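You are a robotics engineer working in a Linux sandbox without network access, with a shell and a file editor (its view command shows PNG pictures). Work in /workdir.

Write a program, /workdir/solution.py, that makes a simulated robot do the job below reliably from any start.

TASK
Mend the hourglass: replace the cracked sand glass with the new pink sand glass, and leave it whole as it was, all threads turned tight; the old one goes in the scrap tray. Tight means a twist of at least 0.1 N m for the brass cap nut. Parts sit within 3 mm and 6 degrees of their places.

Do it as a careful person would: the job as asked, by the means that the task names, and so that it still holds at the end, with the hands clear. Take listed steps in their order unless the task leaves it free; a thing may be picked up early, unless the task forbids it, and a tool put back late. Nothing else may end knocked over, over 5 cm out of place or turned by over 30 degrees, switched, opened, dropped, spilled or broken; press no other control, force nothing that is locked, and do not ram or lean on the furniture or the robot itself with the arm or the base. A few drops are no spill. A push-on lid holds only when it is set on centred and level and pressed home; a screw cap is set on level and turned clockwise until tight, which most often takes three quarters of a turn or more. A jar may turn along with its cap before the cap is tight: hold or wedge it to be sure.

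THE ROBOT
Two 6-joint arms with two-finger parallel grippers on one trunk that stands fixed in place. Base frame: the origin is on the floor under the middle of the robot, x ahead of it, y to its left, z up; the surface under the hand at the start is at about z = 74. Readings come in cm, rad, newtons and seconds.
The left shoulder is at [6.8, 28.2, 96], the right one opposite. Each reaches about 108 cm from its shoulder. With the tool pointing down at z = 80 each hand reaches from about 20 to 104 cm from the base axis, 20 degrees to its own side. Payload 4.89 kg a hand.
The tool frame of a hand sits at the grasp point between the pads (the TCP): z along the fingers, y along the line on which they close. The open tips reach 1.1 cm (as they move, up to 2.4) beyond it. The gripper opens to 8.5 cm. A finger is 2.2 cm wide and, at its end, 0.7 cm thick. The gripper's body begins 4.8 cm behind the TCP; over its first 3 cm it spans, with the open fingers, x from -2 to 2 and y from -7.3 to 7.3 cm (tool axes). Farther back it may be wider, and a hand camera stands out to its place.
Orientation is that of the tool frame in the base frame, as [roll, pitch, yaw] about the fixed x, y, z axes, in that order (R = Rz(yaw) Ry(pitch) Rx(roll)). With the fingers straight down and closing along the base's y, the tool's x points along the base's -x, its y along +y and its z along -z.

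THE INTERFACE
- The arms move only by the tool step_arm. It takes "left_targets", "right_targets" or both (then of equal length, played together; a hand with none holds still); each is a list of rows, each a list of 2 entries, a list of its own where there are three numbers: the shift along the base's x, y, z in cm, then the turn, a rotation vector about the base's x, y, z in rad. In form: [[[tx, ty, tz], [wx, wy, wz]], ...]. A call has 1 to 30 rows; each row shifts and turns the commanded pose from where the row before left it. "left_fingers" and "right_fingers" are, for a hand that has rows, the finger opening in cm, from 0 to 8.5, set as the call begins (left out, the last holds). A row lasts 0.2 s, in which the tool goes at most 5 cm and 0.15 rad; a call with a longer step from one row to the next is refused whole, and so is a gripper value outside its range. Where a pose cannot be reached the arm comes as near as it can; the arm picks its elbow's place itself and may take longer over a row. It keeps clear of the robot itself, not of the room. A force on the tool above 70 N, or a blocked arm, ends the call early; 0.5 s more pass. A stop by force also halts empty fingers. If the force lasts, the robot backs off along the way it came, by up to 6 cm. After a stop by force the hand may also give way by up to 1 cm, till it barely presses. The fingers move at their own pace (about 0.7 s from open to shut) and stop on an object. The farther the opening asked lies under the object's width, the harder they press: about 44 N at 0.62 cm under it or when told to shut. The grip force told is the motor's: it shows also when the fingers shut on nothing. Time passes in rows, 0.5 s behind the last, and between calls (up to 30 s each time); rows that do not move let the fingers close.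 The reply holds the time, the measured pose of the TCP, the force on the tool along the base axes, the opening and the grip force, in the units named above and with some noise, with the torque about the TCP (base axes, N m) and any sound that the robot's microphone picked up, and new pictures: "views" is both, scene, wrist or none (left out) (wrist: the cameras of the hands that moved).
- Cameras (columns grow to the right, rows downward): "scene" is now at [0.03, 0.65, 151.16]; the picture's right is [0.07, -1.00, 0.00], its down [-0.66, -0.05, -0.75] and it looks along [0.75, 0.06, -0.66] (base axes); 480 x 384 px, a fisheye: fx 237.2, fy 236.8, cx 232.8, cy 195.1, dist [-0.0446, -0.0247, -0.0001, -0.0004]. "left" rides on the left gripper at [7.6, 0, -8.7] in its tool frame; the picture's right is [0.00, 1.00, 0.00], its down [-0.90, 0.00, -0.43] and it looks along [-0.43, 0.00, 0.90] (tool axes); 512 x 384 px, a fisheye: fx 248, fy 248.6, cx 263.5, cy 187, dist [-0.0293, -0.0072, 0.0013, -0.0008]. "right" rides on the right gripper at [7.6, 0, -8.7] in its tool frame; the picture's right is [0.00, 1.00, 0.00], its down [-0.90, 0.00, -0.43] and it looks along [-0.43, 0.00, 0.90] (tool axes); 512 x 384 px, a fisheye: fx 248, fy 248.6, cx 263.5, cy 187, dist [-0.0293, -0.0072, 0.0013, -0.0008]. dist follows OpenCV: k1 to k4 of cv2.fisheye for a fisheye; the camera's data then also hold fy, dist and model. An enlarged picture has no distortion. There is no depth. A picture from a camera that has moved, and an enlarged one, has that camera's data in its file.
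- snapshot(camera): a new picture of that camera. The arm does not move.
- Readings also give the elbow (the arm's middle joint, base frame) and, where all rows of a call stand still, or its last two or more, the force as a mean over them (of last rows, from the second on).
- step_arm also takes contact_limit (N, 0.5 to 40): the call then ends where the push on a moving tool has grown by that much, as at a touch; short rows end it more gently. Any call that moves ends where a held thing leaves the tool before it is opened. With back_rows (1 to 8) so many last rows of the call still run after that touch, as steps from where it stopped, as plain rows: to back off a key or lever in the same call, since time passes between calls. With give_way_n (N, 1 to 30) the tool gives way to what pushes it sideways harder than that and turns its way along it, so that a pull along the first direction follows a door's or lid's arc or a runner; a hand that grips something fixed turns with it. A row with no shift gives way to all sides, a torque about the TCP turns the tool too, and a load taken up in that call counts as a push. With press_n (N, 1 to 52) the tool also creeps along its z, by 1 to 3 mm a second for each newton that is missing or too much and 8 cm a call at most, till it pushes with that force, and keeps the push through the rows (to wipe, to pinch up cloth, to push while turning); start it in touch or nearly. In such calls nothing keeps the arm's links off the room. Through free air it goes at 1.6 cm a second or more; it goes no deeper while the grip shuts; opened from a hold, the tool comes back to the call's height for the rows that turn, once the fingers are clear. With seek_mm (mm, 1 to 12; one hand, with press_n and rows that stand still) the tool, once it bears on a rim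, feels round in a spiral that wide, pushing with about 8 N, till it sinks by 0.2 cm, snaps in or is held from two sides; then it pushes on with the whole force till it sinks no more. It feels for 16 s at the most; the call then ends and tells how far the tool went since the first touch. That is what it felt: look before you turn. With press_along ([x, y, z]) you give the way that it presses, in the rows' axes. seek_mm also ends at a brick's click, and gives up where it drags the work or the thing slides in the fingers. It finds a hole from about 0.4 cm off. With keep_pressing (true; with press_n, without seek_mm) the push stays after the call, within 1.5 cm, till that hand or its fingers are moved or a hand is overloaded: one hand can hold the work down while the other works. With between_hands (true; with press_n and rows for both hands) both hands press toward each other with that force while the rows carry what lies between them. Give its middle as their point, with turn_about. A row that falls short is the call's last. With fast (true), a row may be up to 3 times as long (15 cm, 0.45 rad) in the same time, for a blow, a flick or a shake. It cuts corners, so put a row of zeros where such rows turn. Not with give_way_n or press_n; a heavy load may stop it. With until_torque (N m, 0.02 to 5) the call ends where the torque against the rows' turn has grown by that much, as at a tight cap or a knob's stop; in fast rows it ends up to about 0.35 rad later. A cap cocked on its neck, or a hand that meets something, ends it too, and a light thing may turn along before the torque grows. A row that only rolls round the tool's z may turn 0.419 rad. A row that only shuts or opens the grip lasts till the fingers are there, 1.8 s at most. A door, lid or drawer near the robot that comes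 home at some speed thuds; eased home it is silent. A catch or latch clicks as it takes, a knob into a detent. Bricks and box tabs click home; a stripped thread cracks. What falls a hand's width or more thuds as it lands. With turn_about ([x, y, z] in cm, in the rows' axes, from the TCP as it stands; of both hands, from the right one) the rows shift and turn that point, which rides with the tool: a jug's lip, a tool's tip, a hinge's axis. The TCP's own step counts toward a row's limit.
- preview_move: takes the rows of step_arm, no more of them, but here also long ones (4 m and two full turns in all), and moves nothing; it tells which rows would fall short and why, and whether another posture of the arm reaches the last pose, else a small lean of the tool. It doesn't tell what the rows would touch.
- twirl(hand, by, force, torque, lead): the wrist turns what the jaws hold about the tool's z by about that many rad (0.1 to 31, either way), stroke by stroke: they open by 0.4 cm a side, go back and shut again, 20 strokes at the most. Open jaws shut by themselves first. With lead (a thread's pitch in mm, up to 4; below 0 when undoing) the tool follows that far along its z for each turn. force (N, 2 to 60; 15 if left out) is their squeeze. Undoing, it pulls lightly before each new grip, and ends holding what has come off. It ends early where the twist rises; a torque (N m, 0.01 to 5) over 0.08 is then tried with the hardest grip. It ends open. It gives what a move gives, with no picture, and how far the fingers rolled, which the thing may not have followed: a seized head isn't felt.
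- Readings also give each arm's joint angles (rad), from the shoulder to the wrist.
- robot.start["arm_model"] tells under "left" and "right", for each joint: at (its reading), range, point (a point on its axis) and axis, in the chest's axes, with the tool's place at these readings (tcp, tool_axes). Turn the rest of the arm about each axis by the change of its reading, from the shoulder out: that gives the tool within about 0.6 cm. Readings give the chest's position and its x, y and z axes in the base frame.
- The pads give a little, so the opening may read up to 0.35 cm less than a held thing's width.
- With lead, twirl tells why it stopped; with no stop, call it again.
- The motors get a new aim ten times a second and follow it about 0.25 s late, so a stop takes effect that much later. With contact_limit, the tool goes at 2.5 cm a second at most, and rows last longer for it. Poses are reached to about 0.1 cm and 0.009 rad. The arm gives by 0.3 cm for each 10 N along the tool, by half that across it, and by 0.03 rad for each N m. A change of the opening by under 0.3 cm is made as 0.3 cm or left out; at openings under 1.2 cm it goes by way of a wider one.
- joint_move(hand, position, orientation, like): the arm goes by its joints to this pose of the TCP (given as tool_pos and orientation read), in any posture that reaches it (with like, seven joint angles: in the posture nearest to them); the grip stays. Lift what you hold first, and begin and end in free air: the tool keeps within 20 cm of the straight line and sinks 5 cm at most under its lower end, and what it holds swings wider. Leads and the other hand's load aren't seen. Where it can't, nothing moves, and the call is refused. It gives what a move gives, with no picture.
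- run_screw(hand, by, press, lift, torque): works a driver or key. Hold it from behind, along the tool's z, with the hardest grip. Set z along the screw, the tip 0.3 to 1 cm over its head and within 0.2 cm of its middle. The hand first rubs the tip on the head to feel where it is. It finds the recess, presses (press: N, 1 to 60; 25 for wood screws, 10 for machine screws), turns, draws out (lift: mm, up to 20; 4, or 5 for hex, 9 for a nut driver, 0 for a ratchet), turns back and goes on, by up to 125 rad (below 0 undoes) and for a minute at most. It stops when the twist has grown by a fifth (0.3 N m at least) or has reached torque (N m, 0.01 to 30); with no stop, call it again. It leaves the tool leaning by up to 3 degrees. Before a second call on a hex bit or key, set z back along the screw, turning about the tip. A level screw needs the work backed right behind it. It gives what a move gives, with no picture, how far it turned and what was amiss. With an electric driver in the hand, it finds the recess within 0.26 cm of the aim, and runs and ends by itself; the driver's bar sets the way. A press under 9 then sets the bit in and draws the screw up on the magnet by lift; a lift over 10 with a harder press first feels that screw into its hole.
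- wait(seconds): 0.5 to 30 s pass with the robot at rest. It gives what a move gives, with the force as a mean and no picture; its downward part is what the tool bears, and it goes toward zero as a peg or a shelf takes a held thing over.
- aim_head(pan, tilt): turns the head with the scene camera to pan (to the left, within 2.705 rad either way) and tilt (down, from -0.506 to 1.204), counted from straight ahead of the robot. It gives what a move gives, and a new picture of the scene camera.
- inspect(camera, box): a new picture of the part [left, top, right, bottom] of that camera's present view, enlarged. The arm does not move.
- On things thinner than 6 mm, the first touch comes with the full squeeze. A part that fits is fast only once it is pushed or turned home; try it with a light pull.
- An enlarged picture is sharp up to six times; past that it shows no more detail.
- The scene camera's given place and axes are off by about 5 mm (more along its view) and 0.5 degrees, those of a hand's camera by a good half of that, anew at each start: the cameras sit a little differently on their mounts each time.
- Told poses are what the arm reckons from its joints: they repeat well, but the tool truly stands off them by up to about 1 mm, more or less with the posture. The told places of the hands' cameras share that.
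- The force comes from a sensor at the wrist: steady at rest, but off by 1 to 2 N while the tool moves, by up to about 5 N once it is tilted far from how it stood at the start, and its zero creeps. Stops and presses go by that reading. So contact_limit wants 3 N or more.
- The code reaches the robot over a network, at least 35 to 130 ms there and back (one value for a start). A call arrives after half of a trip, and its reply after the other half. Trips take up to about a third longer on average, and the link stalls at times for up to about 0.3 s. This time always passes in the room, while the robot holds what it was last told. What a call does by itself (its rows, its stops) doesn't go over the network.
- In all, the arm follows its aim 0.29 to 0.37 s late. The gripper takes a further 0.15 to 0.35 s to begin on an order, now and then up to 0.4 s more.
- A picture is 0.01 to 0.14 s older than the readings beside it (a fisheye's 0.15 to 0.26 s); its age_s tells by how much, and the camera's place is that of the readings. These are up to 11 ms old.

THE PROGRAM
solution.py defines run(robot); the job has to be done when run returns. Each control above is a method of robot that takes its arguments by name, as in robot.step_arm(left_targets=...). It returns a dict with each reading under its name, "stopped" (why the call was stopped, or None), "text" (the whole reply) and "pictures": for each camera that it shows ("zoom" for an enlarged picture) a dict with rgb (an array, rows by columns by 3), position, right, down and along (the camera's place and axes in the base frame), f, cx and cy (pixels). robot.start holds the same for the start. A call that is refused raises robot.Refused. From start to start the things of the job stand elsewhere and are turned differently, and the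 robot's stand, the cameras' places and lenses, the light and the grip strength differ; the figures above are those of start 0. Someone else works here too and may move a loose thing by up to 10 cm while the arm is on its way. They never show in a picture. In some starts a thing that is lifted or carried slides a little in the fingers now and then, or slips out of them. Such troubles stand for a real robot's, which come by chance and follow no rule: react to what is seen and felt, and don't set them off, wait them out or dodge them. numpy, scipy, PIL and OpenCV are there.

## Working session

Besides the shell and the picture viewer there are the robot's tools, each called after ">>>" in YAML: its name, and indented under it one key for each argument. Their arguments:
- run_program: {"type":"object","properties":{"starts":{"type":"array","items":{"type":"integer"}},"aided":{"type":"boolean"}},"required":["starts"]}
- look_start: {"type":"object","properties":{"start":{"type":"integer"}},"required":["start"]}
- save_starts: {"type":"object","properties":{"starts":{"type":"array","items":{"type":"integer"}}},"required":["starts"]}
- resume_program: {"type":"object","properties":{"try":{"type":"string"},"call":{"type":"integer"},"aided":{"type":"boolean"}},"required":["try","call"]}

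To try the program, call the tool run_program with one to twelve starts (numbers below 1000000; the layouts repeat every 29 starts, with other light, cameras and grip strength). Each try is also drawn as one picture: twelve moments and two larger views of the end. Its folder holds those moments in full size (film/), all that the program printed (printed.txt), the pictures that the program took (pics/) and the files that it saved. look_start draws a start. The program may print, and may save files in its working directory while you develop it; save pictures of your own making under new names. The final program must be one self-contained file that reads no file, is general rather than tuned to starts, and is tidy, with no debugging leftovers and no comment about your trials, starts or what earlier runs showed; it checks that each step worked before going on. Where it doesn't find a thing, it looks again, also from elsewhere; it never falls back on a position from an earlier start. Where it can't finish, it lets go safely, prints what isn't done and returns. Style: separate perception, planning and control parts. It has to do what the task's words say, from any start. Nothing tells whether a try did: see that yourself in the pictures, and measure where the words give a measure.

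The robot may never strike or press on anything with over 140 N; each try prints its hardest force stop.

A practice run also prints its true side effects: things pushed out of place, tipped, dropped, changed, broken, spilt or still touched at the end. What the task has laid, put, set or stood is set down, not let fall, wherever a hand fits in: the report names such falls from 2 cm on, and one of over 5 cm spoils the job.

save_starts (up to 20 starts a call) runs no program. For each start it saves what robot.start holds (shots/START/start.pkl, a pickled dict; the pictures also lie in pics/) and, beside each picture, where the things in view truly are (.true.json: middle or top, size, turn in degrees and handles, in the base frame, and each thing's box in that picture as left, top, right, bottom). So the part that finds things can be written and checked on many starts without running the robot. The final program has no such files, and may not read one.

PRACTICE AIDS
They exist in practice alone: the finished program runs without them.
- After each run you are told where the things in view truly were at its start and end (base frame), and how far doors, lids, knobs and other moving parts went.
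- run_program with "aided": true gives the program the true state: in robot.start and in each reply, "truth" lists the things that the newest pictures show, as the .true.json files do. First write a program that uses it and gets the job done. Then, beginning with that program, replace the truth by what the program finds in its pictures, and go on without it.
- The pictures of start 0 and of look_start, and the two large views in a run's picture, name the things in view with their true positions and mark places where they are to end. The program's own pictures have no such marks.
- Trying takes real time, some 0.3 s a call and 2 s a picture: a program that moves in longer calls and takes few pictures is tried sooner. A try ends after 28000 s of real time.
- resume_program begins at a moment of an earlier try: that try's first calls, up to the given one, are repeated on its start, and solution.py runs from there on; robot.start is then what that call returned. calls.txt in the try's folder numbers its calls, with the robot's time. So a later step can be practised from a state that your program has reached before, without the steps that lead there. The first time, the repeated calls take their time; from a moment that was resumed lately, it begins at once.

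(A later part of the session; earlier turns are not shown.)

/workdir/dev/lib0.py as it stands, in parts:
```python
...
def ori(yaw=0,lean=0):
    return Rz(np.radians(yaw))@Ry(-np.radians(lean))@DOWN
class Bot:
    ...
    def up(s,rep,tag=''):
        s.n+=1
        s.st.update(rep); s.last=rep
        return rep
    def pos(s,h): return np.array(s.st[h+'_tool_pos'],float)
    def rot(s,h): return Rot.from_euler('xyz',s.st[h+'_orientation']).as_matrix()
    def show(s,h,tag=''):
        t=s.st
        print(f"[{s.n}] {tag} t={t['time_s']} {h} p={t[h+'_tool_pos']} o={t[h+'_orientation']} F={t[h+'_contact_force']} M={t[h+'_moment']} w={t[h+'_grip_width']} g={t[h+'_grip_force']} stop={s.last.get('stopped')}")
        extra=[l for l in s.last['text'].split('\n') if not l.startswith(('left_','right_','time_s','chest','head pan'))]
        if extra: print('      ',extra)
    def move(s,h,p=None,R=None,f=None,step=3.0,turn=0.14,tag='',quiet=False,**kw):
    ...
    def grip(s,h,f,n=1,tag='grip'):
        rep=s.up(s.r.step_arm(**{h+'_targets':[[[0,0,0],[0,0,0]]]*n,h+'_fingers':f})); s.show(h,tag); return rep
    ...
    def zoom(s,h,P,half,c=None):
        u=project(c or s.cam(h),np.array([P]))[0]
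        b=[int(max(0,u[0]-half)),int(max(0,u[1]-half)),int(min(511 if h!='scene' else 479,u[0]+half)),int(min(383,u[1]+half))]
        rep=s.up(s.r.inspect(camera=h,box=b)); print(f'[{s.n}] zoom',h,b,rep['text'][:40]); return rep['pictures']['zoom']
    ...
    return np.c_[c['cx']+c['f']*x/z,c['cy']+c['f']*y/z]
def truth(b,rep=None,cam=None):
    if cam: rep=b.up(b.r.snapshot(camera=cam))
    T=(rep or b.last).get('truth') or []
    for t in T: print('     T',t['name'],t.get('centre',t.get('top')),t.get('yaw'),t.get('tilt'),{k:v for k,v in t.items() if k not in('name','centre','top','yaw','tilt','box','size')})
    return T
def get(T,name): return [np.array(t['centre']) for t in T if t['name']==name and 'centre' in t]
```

>>> run_program:
  starts: [0]
  aided: true

```text
start 0: the program ran to its end; ended at 204 s after 50 calls; force stops 0; side effects: none; picture: runs/006_start0/film.png
truly, at the start (base frame, cm): hourglass frame middle [82.2, 6.3, 83.2], turned -92.0 degrees; pink sand glass middle [88.6, 19.1, 81.2], turned -92.0 degrees; hourglass end plate middle [82.1, 6.3, 90.7], turned -92.0 degrees; brass cap nut middle [79.9, 10.5, 91.9], turned -92.0 degrees; brass cap nut middle [79.7, 2.4, 91.9], turned -92.0 degrees; cracked sand glass middle [82.2, 6.3, 83.0], turned -92.0 degrees; scrap tray top [84.4, -13.8, 75.1], turned -92.0 degrees
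truly, at the end (base frame, cm): hourglass frame middle [64.0, 8.0, 82.5], turned -93.0 degrees; pink sand glass middle [88.6, 19.1, 81.2], turned -92.0 degrees; hourglass end plate middle [64.0, 8.0, 90.0], turned -93.0 degrees; brass cap nut middle [68.7, 7.8, 91.2], turned -93.0 degrees; brass cap nut middle [61.8, 12.2, 91.5], turned -95.0 degrees; brass cap nut middle [61.5, 4.1, 91.2], turned -93.0 degrees; cracked sand glass middle [64.0, 8.0, 82.3], turned -93.0 degrees; scrap tray top [84.4, -13.8, 75.1], turned -92.0 degrees; blue work board middle [85.2, 6.2, 74.3], turned -92.0 degrees; scrap tray middle [84.4, -13.8, 76.2], turned -92.0 degrees
] M=[0.15, 0.11, 0.0] w=3.16 g=0.0 stop=None
       ['fingers rolled: -3.142', 'strokes: 3']

     T hourglass frame [64.0, 8.0, 82.5] -92.0 0 {'foot_top_z': [74.0, 91.0]}
     T pink sand glass [88.6, 19.1, 81.2] -92.0 0 {'foot_top_z': [74.7, 87.8]}
     T hourglass end plate [64.0, 8.0, 90.0] -92.0 0 {'foot_top_z': [88.3, 91.8]}
     T brass cap nut [61.8, 12.2, 91.4] -94.0 0 {'foot_top_z': [90.4, 92.4]}
     T brass cap nut [61.5, 4.0, 91.2] -92.0 0 {'foot_top_z': [90.2, 92.2]}
     T cracked sand glass [64.0, 8.0, 82.3] -92.0 0 {'foot_top_z': [75.8, 88.9]}
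     T scrap tray [84.4, -13.8, 75.1] -92.0 None {}
     T blue work board [85.2, 6.2, 74.3] -92.0 0 {'foot_top_z': [74.0, 74.7]}
     T scrap tray [84.4, -13.8, 76.2] -92.0 0 {'foot_top_z': [74.7, 77.7]}
[47] twirl t=179.2 left p=[61.87, 12.13, 93.08] o=[3.135, -0.016, 3.136] F=[-0.2, -0.9, -0.4] M=[0.12, -0.01, 0.01] w=3.16 g=0.2 stop=None
       ['fingers rolled: -3.142', 'strokes: 3']

     T hourglass frame [64.0, 8.0, 82.5] -92.0 0 {'foot_top_z': [74.0, 91.0]}
     T pink sand glass [88.6, 19.1, 81.2] -92.0 0 {'foot_top_z': [74.7, 87.8]}
     T hourglass end plate [64.0, 8.0, 90.0] -92.0 0 {'foot_top_z': [88.3, 91.8]}
     T brass cap nut [61.8, 12.2, 91.5] 86.0 0 {'foot_top_z': [90.4, 92.5]}
     T brass cap nut [61.5, 4.0, 91.2] -92.0 0 {'foot_top_z': [90.2, 92.2]}
     T cracked sand glass [64.0, 8.0, 82.3] -92.0 0 {'foot_top_z': [75.8, 88.9]}
     T scrap tray [84.4, -13.8, 75.1] -92.0 None {}
     T blue work board [85.2, 6.2, 74.3] -92.0 0 {'foot_top_z': [74.0, 74.7]}
     T scrap tray [84.4, -13.8, 76.2] -92.0 0 {'foot_top_z': [74.7, 77.7]}
[49] twirl t=203.5 left p=[61.86, 12.18, 93.13] o=[3.135, -0.018, 3.136] F=[0.6, -0.3, 0.7] M=[0.04, 0.09, 0.01] w=3.16 g=0.1 stop=None
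       ['fingers rolled: -3.142', 'strokes: 3']

     T hourglass frame [64.0, 8.0, 82.5] -93.0 0 {'foot_top_z': [74.0, 91.0]}
     T pink sand glass [88.6, 19.1, 81.2] -92.0 0 {'foot_top_z': [74.7, 87.8]}
     T hourglass end plate [64.0, 8.0, 90.0] -93.0 0 {'foot_top_z': [88.3, 91.8]}
     T brass cap nut [61.8, 12.2, 91.5] -95.0 0 {'foot_top_z': [90.5, 92.5]}
     T brass cap nut [61.5, 4.1, 91.2] -93.0 0 {'foot_top_z': [90.2, 92.2]}
     T cracked sand glass [64.0, 8.0, 82.3] -93.0 0 {'foot_top_z': [75.8, 88.9]}
     T scrap tray [84.4, -13.8, 75.1] -92.0 None {}
     T blue work board [85.2, 6.2, 74.3] -92.0 0 {'foot_top_z': [74.0, 74.7]}
     T scrap tray [84.4, -13.8, 76.2] -92.0 0 {'foot_top_z': [74.7, 77.7]}
```

```bash
cd /workdir; cat $(ls -d runs/* | tail -1)/printed.txt | grep -v "joints allow a turn about the tool's z of: \[[-0-9., ]*\]\"\]$"
```

```text
[1]  t=3.2 left p=[62.0, 28.07, 78.98] o=[3.141, 0.002, 3.141] F=[0.5, -0.5, 0.7] M=[0.07, 0.09, 0.0] w=0.0 g=33.4 stop=None
[3] grip t=5.8 left p=[62.02, 27.99, 77.26] o=[3.141, 0.0, 3.141] F=[0.5, 0.1, -0.1] M=[-0.04, 0.09, 0.01] w=0.0 g=33.4 stop=None
[4] touch 0 t=8.0 left p=[62.0, 27.97, 76.4] o=[3.141, 0.0, 3.141] F=[0.3, -1.0, 0.9] M=[0.15, 0.07, 0.03] w=0.0 g=33.2 stop=stopped in row 8 (left hand): the force on the tool changed by as much as was asked; the commanded pose now lies on the row's line, as far along as the tool got
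       ["left joints allow a turn about the tool's z of: [2.967, -2.967]", "stopped in row 8 (left hand): the force on the tool changed by as much as was asked; the commanded pose now lies on the row's line, as far along as the tool got"]
[5]  t=9.1 left p=[62.0, 27.97, 76.41] o=[3.141, 0.0, 3.141] F=[0.3, -0.8, 0.6] M=[0.12, 0.06, 0.04] w=0.0 g=33.5 stop=None
[7] grip t=12.3 left p=[62.02, 27.97, 77.21] o=[3.141, 0.0, 3.141] F=[0.1, -1.0, -0.1] M=[0.14, 0.03, 0.01] w=2.0 g=0.0 stop=None
[8] touch 2.0 t=14.5 left p=[62.02, 27.97, 76.43] o=[3.141, 0.0, 3.141] F=[0.7, -1.0, 1.5] M=[0.15, 0.09, 0.02] w=2.0 g=0.0 stop=stopped in row 8 (left hand): the force on the tool changed by as much as was asked; the commanded pose now lies on the row's line, as far along as the tool got
       ["left joints allow a turn about the tool's z of: [2.967, -2.967]", "stopped in row 8 (left hand): the force on the tool changed by as much as was asked; the commanded pose now lies on the row's line, as far along as the tool got"]
[9]  t=15.6 left p=[62.02, 27.97, 76.43] o=[3.141, 0.0, 3.141] F=[0.4, -1.1, 1.2] M=[0.16, 0.08, 0.03] w=2.0 g=0.0 stop=None
[11] grip t=18.8 left p=[61.99, 28.05, 77.19] o=[3.141, 0.0, 3.141] F=[-0.2, -0.6, -0.5] M=[0.07, -0.02, 0.01] w=3.0 g=0.1 stop=None
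[12] touch 3.0 t=21.0 left p=[62.01, 28.04, 76.37] o=[3.141, 0.0, 3.141] F=[0.6, -0.4, 0.9] M=[0.06, 0.08, 0.03] w=3.0 g=0.0 stop=stopped in row 8 (left hand): the force on the tool changed by as much as was asked; the commanded pose now lies on the row's line, as far along as the tool got
       ["left joints allow a turn about the tool's z of: [2.967, -2.967]", "stopped in row 8 (left hand): the force on the tool changed by as much as was asked; the commanded pose now lies on the row's line, as far along as the tool got"]
[13]  t=22.1 left p=[62.0, 28.04, 76.37] o=[3.141, 0.0, 3.141] F=[0.5, -0.4, 0.3] M=[0.06, 0.09, 0.03] w=3.0 g=0.1 stop=None
[15] grip t=25.4 left p=[62.01, 28.05, 77.16] o=[3.141, 0.0, 3.141] F=[0.6, -1.0, -0.8] M=[0.14, 0.12, -0.01] w=4.88 g=0.1 stop=None
[16] touch 4.9 t=28.1 left p=[61.98, 28.03, 76.13] o=[3.141, 0.0, 3.141] F=[-0.3, -0.3, 1.3] M=[0.03, -0.02, 0.01] w=4.88 g=0.0 stop=stopped in row 10 (left hand): the force on the tool changed by as much as was asked; the commanded pose now lies on the row's line, as far along as the tool got
       ["left joints allow a turn about the tool's z of: [2.967, -2.967]", "stopped in row 10 (left hand): the force on the tool changed by as much as was asked; the commanded pose now lies on the row's line, as far along as the tool got"]
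[17]  t=29.2 left p=[61.98, 28.03, 76.13] o=[3.141, 0.0, 3.141] F=[0.0, -0.4, 0.8] M=[0.06, 0.03, 0.02] w=4.88 g=0.0 stop=None
[18]  t=31.6 left p=[61.98, 28.02, 99.0] o=[3.141, 0.002, 3.141] F=[0.6, -0.7, 0.8] M=[0.08, 0.11, 0.02] w=3.16 g=0.0 stop=None
[19]  t=34.4 left p=[82.16, 6.26, 96.98] o=[3.14, 0.0, 3.141] F=[0.6, -0.9, -0.3] M=[0.12, 0.1, 0.02] w=3.16 g=0.0 stop=None
[20]  t=35.9 left p=[82.18, 6.34, 93.53] o=[3.141, 0.002, 3.141] F=[0.5, -0.8, 0.5] M=[0.1, 0.08, 0.02] w=3.16 g=0.1 stop=None
[21]  t=36.9 left p=[82.2, 6.35, 93.54] o=[-3.14, -0.007, 3.141] F=[0.0, -0.5, 0.5] M=[0.05, 0.04, 0.01] w=3.16 g=0.0 stop=None
[22] grip t=38.5 left p=[82.21, 6.33, 93.46] o=[-3.14, -0.007, 3.141] F=[0.4, -1.0, 0.3] M=[0.02, 0.09, 0.0] w=2.08 g=44.0 stop=None
[24]  t=39.8 left p=[82.21, 6.33, 93.46] o=[-3.14, -0.007, 3.141] F=[0.7, -0.9, 0.2] M=[-0.01, 0.12, 0.02] w=2.08 g=43.2 stop=None
[25]  t=41.2 left p=[82.13, 6.26, 94.59] o=[-3.14, -0.007, 3.141] F=[0.5, -0.3, -8.9] M=[0.03, 0.08, 0.0] w=2.08 g=43.6 stop=None
[26] lifted t=42.8 left p=[82.12, 6.26, 94.61] o=[-3.14, -0.007, 3.141] F=[0.0, 0.0, -9.2] M=[-0.01, 0.01, 0.01] w=2.08 g=43.9 stop=None
     T hourglass frame [82.1, 6.3, 84.3] -92.0 0 {'foot_top_z': [75.8, 92.9]}
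     T pink sand glass [88.6, 19.1, 81.2] -92.0 0 {'foot_top_z': [74.7, 87.8]}
     T hourglass end plate [82.1, 6.3, 91.9] -92.0 0 {'foot_top_z': [90.1, 93.7]}
     T brass cap nut [86.8, 6.1, 93.1] -92.0 0 {'foot_top_z': [92.0, 94.1]}
     T brass cap nut [79.9, 10.4, 93.1] -92.0 0 {'foot_top_z': [92.0, 94.1]}
     T brass cap nut [79.6, 2.3, 93.1] -92.0 0 {'foot_top_z': [92.0, 94.1]}
     T cracked sand glass [82.1, 6.3, 84.2] -92.0 0 {'foot_top_z': [77.6, 90.8]}
     T scrap tray [84.4, -13.8, 75.1] -92.0 None {}
     T blue work board [85.2, 6.2, 74.3] -92.0 0 {'foot_top_z': [74.0, 74.7]}
     T scrap tray [84.4, -13.8, 76.2] -92.0 0 {'foot_top_z': [74.7, 77.7]}
     T hourglass leaflet [112.1, 33.3, 87.3] -90.0 0 {'foot_top_z': [74.0, 100.5]}
[28]  t=45.7 left p=[64.02, 8.01, 94.43] o=[-3.138, 0.0, 3.142] F=[0.6, -1.3, -8.4] M=[0.2, 0.1, 0.01] w=2.08 g=44.0 stop=None
     T hourglass frame [64.0, 8.0, 84.2] -92.0 0 {'foot_top_z': [75.6, 92.7]}
     T pink sand glass [88.6, 19.1, 81.2] -92.0 0 {'foot_top_z': [74.7, 87.8]}
     T hourglass end plate [64.0, 8.0, 91.7] -92.0 0 {'foot_top_z': [89.9, 93.5]}
     T brass cap nut [68.7, 7.8, 92.9] -92.0 0 {'foot_top_z': [91.9, 93.9]}
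     T brass cap nut [61.8, 12.1, 92.9] -92.0 0 {'foot_top_z': [91.8, 93.9]}
     T brass cap nut [61.5, 4.0, 92.9] -92.0 0 {'foot_top_z': [91.9, 93.9]}
     T cracked sand glass [64.0, 8.0, 84.0] -92.0 0 {'foot_top_z': [77.4, 90.6]}
     T scrap tray [84.4, -13.8, 75.1] -92.0 None {}
     T blue work board [85.2, 6.2, 74.3] -92.0 0 {'foot_top_z': [74.0, 74.7]}
     T scrap tray [84.4, -13.8, 76.2] -92.0 0 {'foot_top_z': [74.7, 77.7]}
[30]  t=48.9 left p=[64.03, 7.97, 92.75] o=[-3.138, 0.0, 3.142] F=[1.1, -1.1, -8.4] M=[0.12, 0.14, 0.01] w=2.08 g=43.7 stop=stopped in row 11 (left hand): the force on the tool changed by as much as was asked; the commanded pose now lies on the row's line, as far along as the tool got
       ["left joints allow a turn about the tool's z of: [3.316, -2.618]", "stopped in row 11 (left hand): the force on the tool changed by as much as was asked; the commanded pose now lies on the row's line, as far along as the tool got"]
[31]  t=50.0 left p=[64.05, 7.96, 92.75] o=[-3.138, 0.0, 3.142] F=[0.4, -1.0, -8.8] M=[0.15, 0.07, 0.01] w=2.08 g=44.0 stop=None
[32] grip t=52.0 left p=[64.04, 7.93, 92.75] o=[-3.141, 0.002, -3.14] F=[0.6, -1.1, 0.1] M=[0.15, 0.1, 0.0] w=3.16 g=0.0 stop=None
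[33]  t=53.2 left p=[63.99, 8.03, 97.05] o=[-3.141, 0.002, -3.14] F=[-0.1, 0.0, -0.1] M=[0.01, 0.01, 0.01] w=3.16 g=0.0 stop=None
     T hourglass frame [64.0, 8.0, 82.5] -92.0 0 {'foot_top_z': [74.0, 91.0]}
     T pink sand glass [88.6, 19.1, 81.2] -92.0 0 {'foot_top_z': [74.7, 87.8]}
     T hourglass end plate [64.0, 8.0, 90.0] -92.0 0 {'foot_top_z': [88.3, 91.8]}
     T brass cap nut [68.7, 7.8, 91.2] -92.0 0 {'foot_top_z': [90.2, 92.2]}
     T brass cap nut [61.8, 12.1, 91.2] -92.0 0 {'foot_top_z': [90.2, 92.2]}
     T brass cap nut [61.5, 4.0, 91.2] -92.0 0 {'foot_top_z': [90.2, 92.2]}
     T cracked sand glass [64.0, 8.0, 82.3] -92.0 0 {'foot_top_z': [75.8, 88.9]}
     T scrap tray [84.4, -13.8, 75.1] -92.0 None {}
     T blue work board [85.2, 6.2, 74.3] -92.0 0 {'foot_top_z': [74.0, 74.7]}
     T scrap tray [84.4, -13.8, 76.2] -92.0 0 {'foot_top_z': [74.7, 77.7]}
[35]  t=54.5 left p=[61.74, 12.18, 95.96] o=[-3.14, 0.002, -3.14] F=[0.3, -0.7, -0.7] M=[0.1, 0.08, 0.01] w=3.16 g=0.0 stop=None
[36]  t=56.1 left p=[61.77, 12.08, 92.88] o=[-3.141, 0.0, -3.14] F=[-0.2, -0.6, 0.6] M=[0.06, 0.0, 0.02] w=3.16 g=0.1 stop=None
[37]  t=57.1 left p=[61.86, 12.09, 92.78] o=[-3.141, 0.002, -3.14] F=[0.1, -0.5, 0.4] M=[0.06, 0.04, 0.02] w=3.16 g=0.0 stop=None
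[39] twirl t=81.8 left p=[61.88, 12.11, 92.88] o=[3.133, -0.007, 3.138] F=[0.5, 0.1, -0.2] M=[-0.02, 0.09, 0.0] w=3.16 g=0.2 stop=None
       ['fingers rolled: -3.142', 'strokes: 3']
['stopped', 'text', 'time_s', 'left_tool_pos', 'left_orientation', 'left_contact_force', 'left_mean force', 'left_moment', 'left_grip_width', 'left_grip_force', 'left_joint angles', 'left_elbow', 'right_tool_pos', 'right_orientation', 'right_contact_force', 'right_mean force', 'right_moment', 'right_grip_width', 'right_grip_force', 'right_joint angles', 'right_elbow', 'chest position', 'chest axes', 'head pan, tilt', 'fingers rolled', 'strokes', 'truth', 'pictures']
     T hourglass frame [64.0, 8.0, 82.5] -92.0 0 {'foot_top_z': [74.0, 91.0]}
     T pink sand glass [88.6, 19.1, 81.2] -92.0 0 {'foot_top_z': [74.7, 87.8]}
     T hourglass end plate [64.0, 8.0, 90.0] -92.0 0 {'foot_top_z': [88.3, 91.8]}
     T brass cap nut [61.8, 12.1, 91.3] 88.0 0 {'foot_top_z': [90.2, 92.3]}
     T brass cap nut [61.5, 4.0, 91.2] -92.0 0 {'foot_top_z': [90.2, 92.2]}
     T cracked sand glass [64.0, 8.0, 82.3] -92.0 0 {'foot_top_z': [75.8, 88.9]}
     T scrap tray [84.4, -13.8, 75.1] -92.0 None {}
     T blue work board [85.2, 6.2, 74.3] -92.0 0 {'foot_top_z': [74.0, 74.7]}
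     T scrap tray [84.4, -13.8, 76.2] -92.0 0 {'foot_top_z': [74.7, 77.7]}
[41] twirl t=105.9 left p=[61.79, 12.11, 92.92] o=[3.133, -0.01, 3.138] F=[-0.1, -0.1, 0.2] M=[0.01, -0.01, 0.0] w=3.16 g=0.1 stop=None
       ['fingers rolled: -3.142', 'strokes: 3']

     T hourglass frame [64.0, 8.0, 82.5] -92.0 0 {'foot_top_z': [74.0, 91.0]}
     T pink sand glass [88.6, 19.1, 81.2] -92.0 0 {'foot_top_z': [74.7, 87.8]}
     T hourglass end plate [64.0, 8.0, 90.0] -92.0 0 {'foot_top_z': [88.3, 91.8]}
     T brass cap nut [61.8, 12.1, 91.3] -93.0 0 {'foot_top_z': [90.3, 92.3]}
     T brass cap nut [61.5, 4.0, 91.2] -92.0 0 {'foot_top_z': [90.2, 92.2]}
     T cracked sand glass [64.0, 8.0, 82.3] -92.0 0 {'foot_top_z': [75.8, 88.9]}
     T scrap tray [84.4, -13.8, 75.1] -92.0 None {}
     T blue work board [85.2, 6.2, 74.3] -92.0 0 {'foot_top_z': [74.0, 74.7]}
     T scrap tray [84.4, -13.8, 76.2] -92.0 0 {'foot_top_z': [74.7, 77.7]}
[43] twirl t=130.6 left p=[61.87, 12.12, 92.96] o=[3.132, -0.01, 3.131] F=[-0.8, 0.1, -0.1] M=[-0.02, -0.08, 0.0] w=3.16 g=0.0 stop=None
       ['fingers rolled: -3.142', 'strokes: 3']

     T hourglass frame [64.0, 8.0, 82.5] -92.0 0 {'foot_top_z': [74.0, 91.0]}
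     T pink sand glass [88.6, 19.1, 81.2] -92.0 0 {'foot_top_z': [74.7, 87.8]}
     T hourglass end plate [64.0, 8.0, 90.0] -92.0 0 {'foot_top_z': [88.3, 91.8]}
     T brass cap nut [61.8, 12.1, 91.4] 87.0 0 {'foot_top_z': [90.3, 92.4]}
     T brass cap nut [61.5, 4.0, 91.2] -92.0 0 {'foot_top_z': [90.2, 92.2]}
     T cracked sand glass [64.0, 8.0, 82.3] -92.0 0 {'foot_top_z': [75.8, 88.9]}
     T scrap tray [84.4, -13.8, 75.1] -92.0 None {}
     T blue work board [85.2, 6.2, 74.3] -92.0 0 {'foot_top_z': [74.0, 74.7]}
     T scrap tray [84.4, -13.8, 76.2] -92.0 0 {'foot_top_z': [74.7, 77.7]}
[45] twirl t=154.7 left p=[61.96, 12.16, 93.04] o=[3.135, -0.014, 3.133] F=[0.6, -1.1, -0.5] M=[0.15, 0.11, 0.0] w=3.16 g=0.0 stop=None
       ['fingers rolled: -3.142', 'strokes: 3']

     T hourglass frame [64.0, 8.0, 82.5] -92.0 0 {'foot_top_z': [74.0, 91.0]}
     T pink sand glass [88.6, 19.1, 81.2] -92.0 0 {'foot_top_z': [74.7, 87.8]}
     T hourglass end plate [64.0, 8.0, 90.0] -92.0 0 {'foot_top_z': [88.3, 91.8]}
     T brass cap nut [61.8, 12.2, 91.4] -94.0 0 {'foot_top_z': [90.4, 92.4]}
     T brass cap nut [61.5, 4.0, 91.2] -92.0 0 {'foot_top_z': [90.2, 92.2]}
     T cracked sand glass [64.0, 8.0, 82.3] -92.0 0 {'foot_top_z': [75.8, 88.9]}
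     T scrap tray [84.4, -13.8, 75.1] -92.0 None {}
     T blue work board [85.2, 6.2, 74.3] -92.0 0 {'foot_top_z': [74.0, 74.7]}
     T scrap tray [84.4, -13.8, 76.2] -92.0 0 {'foot_top_z': [74.7, 77.7]}
[47] twirl t=179.2 left p=[61.87, 12.13, 93.08] o=[3.135, -0.016, 3.136] F=[-0.2, -0.9, -0.4] M=[0.12, -0.01, 0.01] w=3.16 g=0.2 stop=None
       ['fingers rolled: -3.142', 'strokes: 3']

     T hourglass frame [64.0, 8.0, 82.5] -92.0 0 {'foot_top_z': [74.0, 91.0]}
     T pink sand glass [88.6, 19.1, 81.2] -92.0 0 {'foot_top_z': [74.7, 87.8]}
     T hourglass end plate [64.0, 8.0, 90.0] -92.0 0 {'foot_top_z': [88.3, 91.8]}
     T brass cap nut [61.8, 12.2, 91.5] 86.0 0 {'foot_top_z': [90.4, 92.5]}
     T brass cap nut [61.5, 4.0, 91.2] -92.0 0 {'foot_top_z': [90.2, 92.2]}
     T cracked sand glass [64.0, 8.0, 82.3] -92.0 0 {'foot_top_z': [75.8, 88.9]}
     T scrap tray [84.4, -13.8, 75.1] -92.0 None {}
     T blue work board [85.2, 6.2, 74.3] -92.0 0 {'foot_top_z': [74.0, 74.7]}
     T scrap tray [84.4, -13.8, 76.2] -92.0 0 {'foot_top_z': [74.7, 77.7]}
[49] twirl t=203.5 left p=[61.86, 12.18, 93.13] o=[3.135, -0.018, 3.136] F=[0.6, -0.3, 0.7] M=[0.04, 0.09, 0.01] w=3.16 g=0.1 stop=None
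       ['fingers rolled: -3.142', 'strokes: 3']

     T hourglass frame [64.0, 8.0, 82.5] -93.0 0 {'foot_top_z': [74.0, 91.0]}
     T pink sand glass [88.6, 19.1, 81.2] -92.0 0 {'foot_top_z': [74.7, 87.8]}
     T hourglass end plate [64.0, 8.0, 90.0] -93.0 0 {'foot_top_z': [88.3, 91.8]}
     T brass cap nut [61.8, 12.2, 91.5] -95.0 0 {'foot_top_z': [90.5, 92.5]}
     T brass cap nut [61.5, 4.1, 91.2] -93.0 0 {'foot_top_z': [90.2, 92.2]}
     T cracked sand glass [64.0, 8.0, 82.3] -93.0 0 {'foot_top_z': [75.8, 88.9]}
     T scrap tray [84.4, -13.8, 75.1] -92.0 None {}
     T blue work board [85.2, 6.2, 74.3] -92.0 0 {'foot_top_z': [74.0, 74.7]}
     T scrap tray [84.4, -13.8, 76.2] -92.0 0 {'foot_top_z': [74.7, 77.7]}
```

```bash
cd /workdir; python3 - <<'E'
s=open('dev/lib0.py').read()
s=s.replace('''stop={s.last.get('stopped')}")''','''{'STOP '+s.last['stopped'][:70] if s.last.get('stopped') else ''}")''')
s=s.replace("if not l.startswith(('left_','right_','time_s','chest','head pan'))]","if l.strip() and not l.startswith(('left_','right_','time_s','chest','head pan','left joints allow','right joints allow','stopped in'))]")
s=s.replace("def truth(b,rep=None,cam=None):","def truth(b,rep=None,cam=None,only=('frame','nut','plate','glass')):")
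s=s.replace("    for t in T: print('     T',t['name'],t.get('centre',t.get('top')),t.get('yaw'),t.get('tilt'),{k:v for k,v in t.items() if k not in('name','centre','top','yaw','tilt','box','size')})",
"    print('     T',' | '.join(f\"{t['name'].split()[-1] if 'glass'!=t['name'].split()[-1] else t['name'].split()[0]} {t.get('centre',t.get('top'))} {t.get('yaw')} {t.get('tilt')}\" for t in T if t['name'].split()[-1] in only))")
s+='''
def roll(b,h,ang,dz=0,f=None,per=0.41,tag='roll',**kw):
    n=int(np.ceil(abs(ang)/per)); z=b.rot(h)[:,2] if kw.pop('own',False) else np.array([0,0,-1.])
    a={h+'_targets':[[[0,0,dz/n],(z*ang/n).tolist()]]*n}
    if f is not None: a[h+'_fingers']=f
    rep=b.up(b.r.step_arm(**a,**kw)); b.show(h,tag); return rep
def shift(b,h,d,n=1,f=None,tag='shift',**kw):
    a={h+'_targets':[[(np.array(d,float)/n).tolist(),[0,0,0]]]*n}
    if f is not None: a[h+'_fingers']=f
    rep=b.up(b.r.step_arm(**a,**kw)); b.show(h,tag); return rep
'''
open('dev/lib0.py','w').write(s)
E
cat > dev/e3.py <<'E'
def run(robot):
    b=Bot(robot); h='left'; b.last=robot.start
    print(robot.start['text'])
    roll(b,h,2.6)
    for i in range(9):
        b.grip(h,1.7)
        roll(b,h,-5.0,0.08)
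        shift(b,h,[0,0,0.15],tag='pull')
        F=b.st[h+'_contact_force'][2]
        if F>-2:
            truth(b,cam=h); break
        shift(b,h,[0,0,-0.15],f=3.2,tag='open')
        roll(b,h,5.0)
        if i%2: truth(b,cam=h,only=('frame','nut'))
    shift(b,h,[0,0,2],n=4)
    truth(b,cam=h)
    b.zoom(h,b.pos(h)+[0,0,-2.5],45)
E
cat dev/lib0.py dev/e3.py > solution.py; sed -n 34,40p runs/006_start0/calls.txt
```

```text
34 53.3 s snapshot
35 54.5 s step_arm
36 56.1 s step_arm
37 57.1 s step_arm
38 57.2 s snapshot
39 81.8 s twirl
40 81.9 s snapshot
```

>>> resume_program:
  try: "runs/006_start0"
  call: 37
  aided: true

```text
start 0: the program ran to its end; ended at 134 s after 41 calls; force stops 0; side effects: hourglass nut2 is still touched; picture: runs/007_start0/film.png
truly, at the start (base frame, cm): hourglass frame middle [82.2, 6.3, 83.2], turned -92.0 degrees; pink sand glass middle [88.6, 19.1, 81.2], turned -92.0 degrees; hourglass end plate middle [82.1, 6.3, 90.7], turned -92.0 degrees; brass cap nut middle [79.9, 10.5, 91.9], turned -92.0 degrees; brass cap nut middle [79.7, 2.4, 91.9], turned -92.0 degrees; cracked sand glass middle [82.2, 6.3, 83.0], turned -92.0 degrees; scrap tray top [84.4, -13.8, 75.1], turned -92.0 degrees
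truly, at the end (base frame, cm): hourglass frame middle [62.9, 9.7, 83.6], turned -89.0 degrees; pink sand glass middle [88.6, 19.1, 81.2], turned -92.0 degrees; hourglass end plate middle [64.3, 8.2, 90.9], turned -89.0 degrees; brass cap nut middle [69.1, 8.2, 91.2], turned -89.0 degrees; brass cap nut middle [62.2, 11.7, 93.8], turned 99.0 degrees; brass cap nut middle [62.3, 3.9, 91.6], turned -89.0 degrees; cracked sand glass middle [62.9, 9.7, 83.5], turned -89.0 degrees; scrap tray top [84.4, -13.8, 75.1], turned -92.0 degrees; blue work board middle [85.2, 6.2, 74.3], turned -92.0 degrees; scrap tray middle [84.4, -13.8, 76.2], turned -92.0 degrees
 0 | nut [61.5, 4.0, 91.2] -92.0 0
[24] grip t=105.5 left p=[61.81, 12.12, 93.28] o=[3.14, -0.009, 0.538] F=[0.0, 0.0, 0.2] M=[-0.01, 0.08, 0.02] w=2.08 g=19.5 
[25] roll t=108.9 left p=[61.81, 12.12, 93.37] o=[3.138, -0.005, -0.743] F=[0.1, 0.8, -0.3] M=[-0.04, 0.14, -0.01] w=2.08 g=20.5 
[26] pull t=109.9 left p=[61.82, 12.11, 93.38] o=[3.138, -0.005, -0.743] F=[1.0, -0.4, -3.1] M=[0.0, 0.11, 0.0] w=2.08 g=19.2 
[27] open t=111.5 left p=[61.85, 12.11, 93.48] o=[3.138, -0.005, -0.743] F=[1.0, -0.6, 0.3] M=[0.08, 0.15, 0.01] w=3.16 g=0.0 
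[28] roll t=115.1 left p=[61.85, 12.09, 93.46] o=[-3.14, -0.004, 0.538] F=[0.3, -0.4, 0.9] M=[0.05, 0.06, 0.0] w=3.16 g=0.0 
[29] grip t=116.5 left p=[61.83, 12.13, 93.47] o=[3.135, 0.0, 0.536] F=[-0.3, -0.6, 0.1] M=[0.07, -0.01, 0.01] w=2.08 g=20.5 
[30] roll t=120.0 left p=[61.81, 12.14, 93.55] o=[3.136, -0.003, -0.745] F=[0.7, -0.9, 0.0] M=[0.1, 0.12, -0.01] w=2.08 g=21.2 
[31] pull t=121.0 left p=[61.82, 12.14, 93.55] o=[3.136, -0.004, -0.742] F=[0.9, -0.8, -5.1] M=[0.04, 0.09, 0.02] w=2.08 g=20.5 
[32] open t=122.6 left p=[61.81, 12.12, 93.65] o=[3.136, -0.004, -0.742] F=[0.9, 0.4, 0.8] M=[0.05, 0.0, 0.0] w=3.2 g=1.1 
[33] roll t=126.0 left p=[61.81, 12.12, 93.63] o=[3.14, -0.001, 0.536] F=[0.6, 0.3, -0.2] M=[-0.05, 0.1, 0.0] w=3.2 g=0.0 
     T frame [64.2, 8.3, 82.5] -95.0 0 | nut [68.8, 7.9, 91.2] -95.0 0 | nut [62.2, 12.6, 91.7] 170.0 0 | nut [61.5, 4.4, 91.2] -95.0 0
[35] grip t=127.5 left p=[61.77, 12.15, 93.64] o=[-3.142, -0.003, 0.537] F=[-0.3, 1.9, 0.2] M=[0.07, 0.11, 0.05] w=2.08 g=19.8 
[36] roll t=131.1 left p=[61.77, 12.12, 94.11] o=[3.136, -0.002, -0.74] F=[-4.9, 3.0, 7.8] M=[0.13, 0.09, 0.0] w=2.08 g=19.5 
[37] pull t=132.0 left p=[61.8, 12.16, 94.1] o=[3.136, -0.002, -0.74] F=[-3.0, 2.0, 3.5] M=[0.1, 0.03, -0.01] w=2.08 g=20.2 
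     T frame [64.1, 8.2, 82.8] -89.0 4 | pink [88.6, 19.1, 81.2] -92.0 0 | plate [64.5, 7.9, 90.4] -89.0 4 | nut [69.2, 7.9, 91.3] -89.0 4 | nut [62.2, 11.8, 92.3] 99.0 4 | nut [62.2, 3.7, 91.5] -89.0 4 | cracked [64.1, 8.2, 82.7] -89.0 4
[39] shift t=133.7 left p=[61.8, 12.04, 95.63] o=[3.136, 0.0, -0.745] F=[1.0, -0.2, -9.5] M=[0.06, 0.16, 0.0] w=2.08 g=20.1 
     T frame [62.9, 9.7, 83.6] -89.0 15 | pink [88.6, 19.1, 81.2] -92.0 0 | plate [64.3, 8.2, 90.9] -89.0 15 | nut [69.1, 8.2, 91.2] -89.0 15 | nut [62.2, 11.7, 93.8] 99.0 15 | nut [62.2, 3.9, 91.6] -89.0 15 | cracked [62.9, 9.7, 83.5] -89.0 16
[41] zoom left [218, 179, 308, 269] 5.39 times; it has an f, cx and cy of it
```

```bash
cd /workdir; cat $(ls -d runs/* | tail -1)/printed.txt | head -60
```

```text
time_s: 57.1
left_tool_pos: [61.83, 12.11, 92.81]
left_orientation: [3.141, 0.002, -3.14]
left_contact_force: [0.1, -0.5, 0.4]
left_moment: [0.06, 0.04, 0.02]
left_grip_width: 3.16
left_grip_force: 0.0
left_joint angles: [0.279, 0.412, 0.0, 1.634, 2.047, 1.571, 0.279]
left_elbow: [22.22, 36.58, 134.9]
right_tool_pos: [52.53, -19.59, 119.1]
right_orientation: [-3.142, 0.0, 3.14]
right_contact_force: [-0.3, 0.4, 0.0]
right_moment: [-0.04, -0.05, 0.01]
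right_grip_width: 8.52
right_grip_force: 0.1
right_joint angles: [0.187, 0.023, 0.0, 1.424, 1.447, 1.571, 0.187]
right_elbow: [6.81, -41.09, 138.5]
left joints allow a turn about the tool's z of: [3.316, -2.793]
chest position: [0.0, 0.01, 96.0]
chest axes: [[1.0, 0.0, 0.0], [0.0, 1.0, 0.0], [0.0, 0.0, 1.0]]
head pan, tilt: [0.075, 0.726]
[1] roll t=59.3 left p=[61.82, 12.1, 92.82] o=[3.14, -0.004, 0.534] F=[0.1, -0.5, -0.1] M=[0.07, 0.03, 0.01] w=3.16 g=0.1 
[2] grip t=60.7 left p=[61.81, 12.12, 92.82] o=[3.139, -0.003, 0.541] F=[0.7, -0.7, -0.4] M=[0.11, 0.14, 0.04] w=2.08 g=16.7 
[3] roll t=64.1 left p=[61.83, 12.11, 92.89] o=[3.14, -0.003, -0.745] F=[-1.6, 1.4, -0.1] M=[0.0, -0.04, 0.0] w=2.08 g=16.9 
[4] pull t=65.1 left p=[61.83, 12.1, 92.9] o=[3.14, -0.002, -0.744] F=[0.0, -0.9, -3.7] M=[0.09, -0.04, 0.02] w=2.08 g=16.8 
[5] open t=66.7 left p=[61.84, 12.08, 92.96] o=[3.14, -0.002, -0.745] F=[0.6, -0.6, -0.6] M=[0.11, 0.08, -0.01] w=3.16 g=0.1 
[6] roll t=70.1 left p=[61.83, 12.08, 92.94] o=[3.141, -0.004, 0.54] F=[-0.4, -0.4, 0.1] M=[0.05, -0.04, -0.01] w=3.16 g=0.0 
[7] grip t=71.5 left p=[61.82, 12.09, 92.94] o=[3.141, -0.004, 0.538] F=[0.0, 0.0, 0.0] M=[0.04, 0.02, 0.02] w=2.0 g=16.7 
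[8] roll t=74.9 left p=[61.81, 12.09, 93.01] o=[3.14, -0.009, -0.744] F=[0.7, -1.0, -2.9] M=[0.12, 0.14, -0.02] w=2.0 g=16.7 
[9] pull t=75.9 left p=[61.82, 12.1, 93.03] o=[3.14, -0.009, -0.742] F=[1.1, -1.2, -5.8] M=[0.11, 0.13, 0.02] w=2.0 g=17.0 
[10] open t=77.6 left p=[61.84, 12.1, 93.07] o=[3.14, -0.007, -0.742] F=[0.5, -0.8, -0.1] M=[0.1, 0.08, -0.01] w=3.24 g=0.0 
[11] roll t=81.0 left p=[61.82, 12.09, 93.03] o=[3.141, -0.002, 0.543] F=[0.0, -0.8, -0.5] M=[0.1, 0.01, 0.02] w=3.24 g=0.0 
     T frame [64.0, 8.0, 82.5] -92.0 0 | nut [68.7, 7.8, 91.2] -92.0 0 | nut [61.8, 12.1, 91.4] 121.0 0
[13] grip t=82.7 left p=[61.81, 12.1, 93.03] o=[3.141, -0.002, 0.543] F=[0.1, -0.8, -0.1] M=[0.09, 0.02, 0.02] w=2.08 g=20.2 
[14] roll t=86.1 left p=[61.82, 12.11, 93.11] o=[3.14, -0.007, -0.746] F=[0.8, -0.2, -0.8] M=[0.02, 0.15, -0.01] w=2.08 g=20.6 
[15] pull t=87.0 left p=[61.82, 12.11, 93.12] o=[3.14, -0.007, -0.744] F=[1.1, -0.7, -3.1] M=[0.06, 0.13, -0.01] w=2.08 g=20.6 
[16] open t=88.7 left p=[61.82, 12.11, 93.22] o=[3.14, -0.007, -0.744] F=[0.7, -1.3, 0.2] M=[0.19, 0.12, 0.0] w=3.2 g=0.0 
[17] roll t=92.1 left p=[61.8, 12.1, 93.2] o=[3.136, -0.003, 0.534] F=[0.2, -0.8, 0.1] M=[0.11, 0.05, 0.0] w=3.2 g=0.1 
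[18] grip t=94.2 left p=[61.81, 12.11, 93.2] o=[3.137, -0.004, 0.541] F=[-0.1, -0.7, 0.1] M=[0.09, 0.0, 0.03] w=2.0 g=16.3 
[19] roll t=97.6 left p=[61.83, 12.13, 93.26] o=[3.136, -0.004, -0.747] F=[0.2, -0.9, -2.9] M=[0.1, 0.04, -0.02] w=2.04 g=16.7 
[20] pull t=98.6 left p=[61.83, 12.13, 93.27] o=[3.136, -0.004, -0.745] F=[0.4, -0.9, -5.8] M=[0.06, 0.02, 0.0] w=2.04 g=17.0 
[21] open t=100.3 left p=[61.85, 12.12, 93.31] o=[3.136, -0.004, -0.745] F=[-0.5, -1.1, -0.3] M=[0.15, -0.05, 0.01] w=3.24 g=0.1 
[22] roll t=103.8 left p=[61.84, 12.11, 93.28] o=[-3.141, -0.002, 0.536] F=[-0.2, -0.5, 0.2] M=[0.05, -0.02, 0.0] w=3.24 g=0.1 
     T frame [64.0, 8.0, 82.5] -92.0 0 | nut [68.7, 7.8, 91.2] -92.0 0 | nut [61.8, 12.1, 91.5] -26.0 0 | nut [61.5, 4.0, 91.2] -92.0 0
[24] grip t=105.5 left p=[61.81, 12.12, 93.28] o=[3.14, -0.009, 0.538] F=[0.0, 0.0, 0.2] M=[-0.01, 0.08, 0.02] w=2.08 g=19.5 
[25] roll t=108.9 left p=[61.81, 12.12, 93.37] o=[3.138, -0.005, -0.743] F=[0.1, 0.8, -0.3] M=[-0.04, 0.14, -0.01] w=2.08 g=20.5 
[26] pull t=109.9 left p=[61.82, 12.11, 93.38] o=[3.138, -0.005, -0.743] F=[1.0, -0.4, -3.1] M=[0.0, 0.11, 0.0] w=2.08 g=19.2 
[27] open t=111.5 left p=[61.85, 12.11, 93.48] o=[3.138, -0.005, -0.743] F=[1.0, -0.6, 0.3] M=[0.08, 0.15, 0.01] w=3.16 g=0.0 
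[28] roll t=115.1 left p=[61.85, 12.09, 93.46] o=[-3.14, -0.004, 0.538] F=[0.3, -0.4, 0.9] M=[0.05, 0.06, 0.0] w=3.16 g=0.0 
[29] grip t=116.5 left p=[61.83, 12.13, 93.47] o=[3.135, 0.0, 0.536] F=[-0.3, -0.6, 0.1] M=[0.07, -0.01, 0.01] w=2.08 g=20.5 
[30] roll t=120.0 left p=[61.81, 12.14, 93.55] o=[3.136, -0.003, -0.745] F=[0.7, -0.9, 0.0] M=[0.1, 0.12, -0.01] w=2.08 g=21.2 
[31] pull t=121.0 left p=[61.82, 12.14, 93.55] o=[3.136, -0.004, -0.742] F=[0.9, -0.8, -5.1] M=[0.04, 0.09, 0.02] w=2.08 g=20.5 
[32] open t=122.6 left p=[61.81, 12.12, 93.65] o=[3.136, -0.004, -0.742] F=[0.9, 0.4, 0.8] M=[0.05, 0.0, 0.0] w=3.2 g=1.1 
[33] roll t=126.0 left p=[61.81, 12.12, 93.63] o=[3.14, -0.001, 0.536] F=[0.6, 0.3, -0.2] M=[-0.05, 0.1, 0.0] w=3.2 g=0.0 
     T frame [64.2, 8.3, 82.5] -95.0 0 | nut [68.8, 7.9, 91.2] -95.0 0 | nut [62.2, 12.6, 91.7] 170.0 0 | nut [61.5, 4.4, 91.2] -95.0 0
[35] grip t=127.5 left p=[61.77, 12.15, 93.64] o=[-3.142, -0.003, 0.537] F=[-0.3, 1.9, 0.2] M=[0.07, 0.11, 0.05] w=2.08 g=19.8 
[36] roll t=131.1 left p=[61.77, 12.12, 94.11] o=[3.136, -0.002, -0.74] F=[-4.9, 3.0, 7.8] M=[0.13, 0.09, 0.0] w=2.08 g=19.5 
[37] pull t=132.0 left p=[61.8, 12.16, 94.1] o=[3.136, -0.002, -0.74] F=[-3.0, 2.0, 3.5] M=[0.1, 0.03, -0.01] w=2.08 g=20.2 
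     T frame [64.1, 8.2, 82.8] -89.0 4 | pink [88.6, 19.1, 81.2] -92.0 0 | plate [64.5, 7.9, 90.4] -89.0 4 | nut [69.2, 7.9, 91.3] -89.0 4 | nut [62.2, 11.8, 92.3] 99.0 4 | nut [62.2, 3.7, 91.5] -89.0 4 | cracked [64.1, 8.2, 82.7] -89.0 4
[39] shift t=133.7 left p=[61.8, 12.04, 95.63] o=[3.136, 0.0, -0.745] F=[1.0, -0.2, -9.5] M=[0.06, 0.16, 0.0] w=2.08 g=20.1 
```

```bash
cd /workdir; cat > dev/e4.py <<'E'
def run(robot):
    b=Bot(robot); h='left'; b.last=robot.start
    P0=np.array([62,12,98.]); R0=ori(0,0)
    b.move(h,P0,R0,quiet=True)
    cmd=np.zeros(3); cw=np.zeros(3)
    def go(d,w,n=1,z=0):
        nonlocal cmd,cw
        cmd=cmd+d; cw=cw+w
        rows=[[(np.array(d,float)/n).tolist(),(np.array(w,float)/n).tolist()]]*n+[[[0,0,0],[0,0,0]]]*z
        b.up(robot.step_arm(left_targets=rows))
        print(b.st['time_s'],'d',d,w,n,z,'| err mm',np.round((b.pos(h)-P0-cmd)*10,1),'mrad',np.round((Rot.from_matrix(b.rot(h)@R0.T).as_rotvec()-cw)*1000),b.st['left_contact_force'],b.st.get('left_mean force'),b.st['left_moment'])
    Z=[0,0,0]
    for i in range(3): go(Z,Z)
    go(Z,Z,1,6)
    for ax in range(3):
        for a in (0.02,0.02,0.02,0.05,-0.05,-0.05,-0.2,0.2):
            d=[0,0,0]; d[ax]=a; go(d,Z)
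    for ax in range(2):
        for a in (0.002,0.002,0.005,-0.005,-0.005,-0.005):
            d=[0,0,0]; d[ax]=a; go(Z,d)
    for i in range(2):
        go([0,0,2],Z,2); go([0,0,-2],Z,2);  go([0,0,2],Z,2); go([0,0,-2],Z,8,4)
    for i in range(3):
        b.up(robot.wait(seconds=1)); print(b.pos(h),b.st['left_contact_force'],b.st.get('left_mean force'),b.st['left_moment'])
    print(b.last['text'])
E
cat dev/lib0.py dev/e4.py > solution.py
```

```text
(no output)
```

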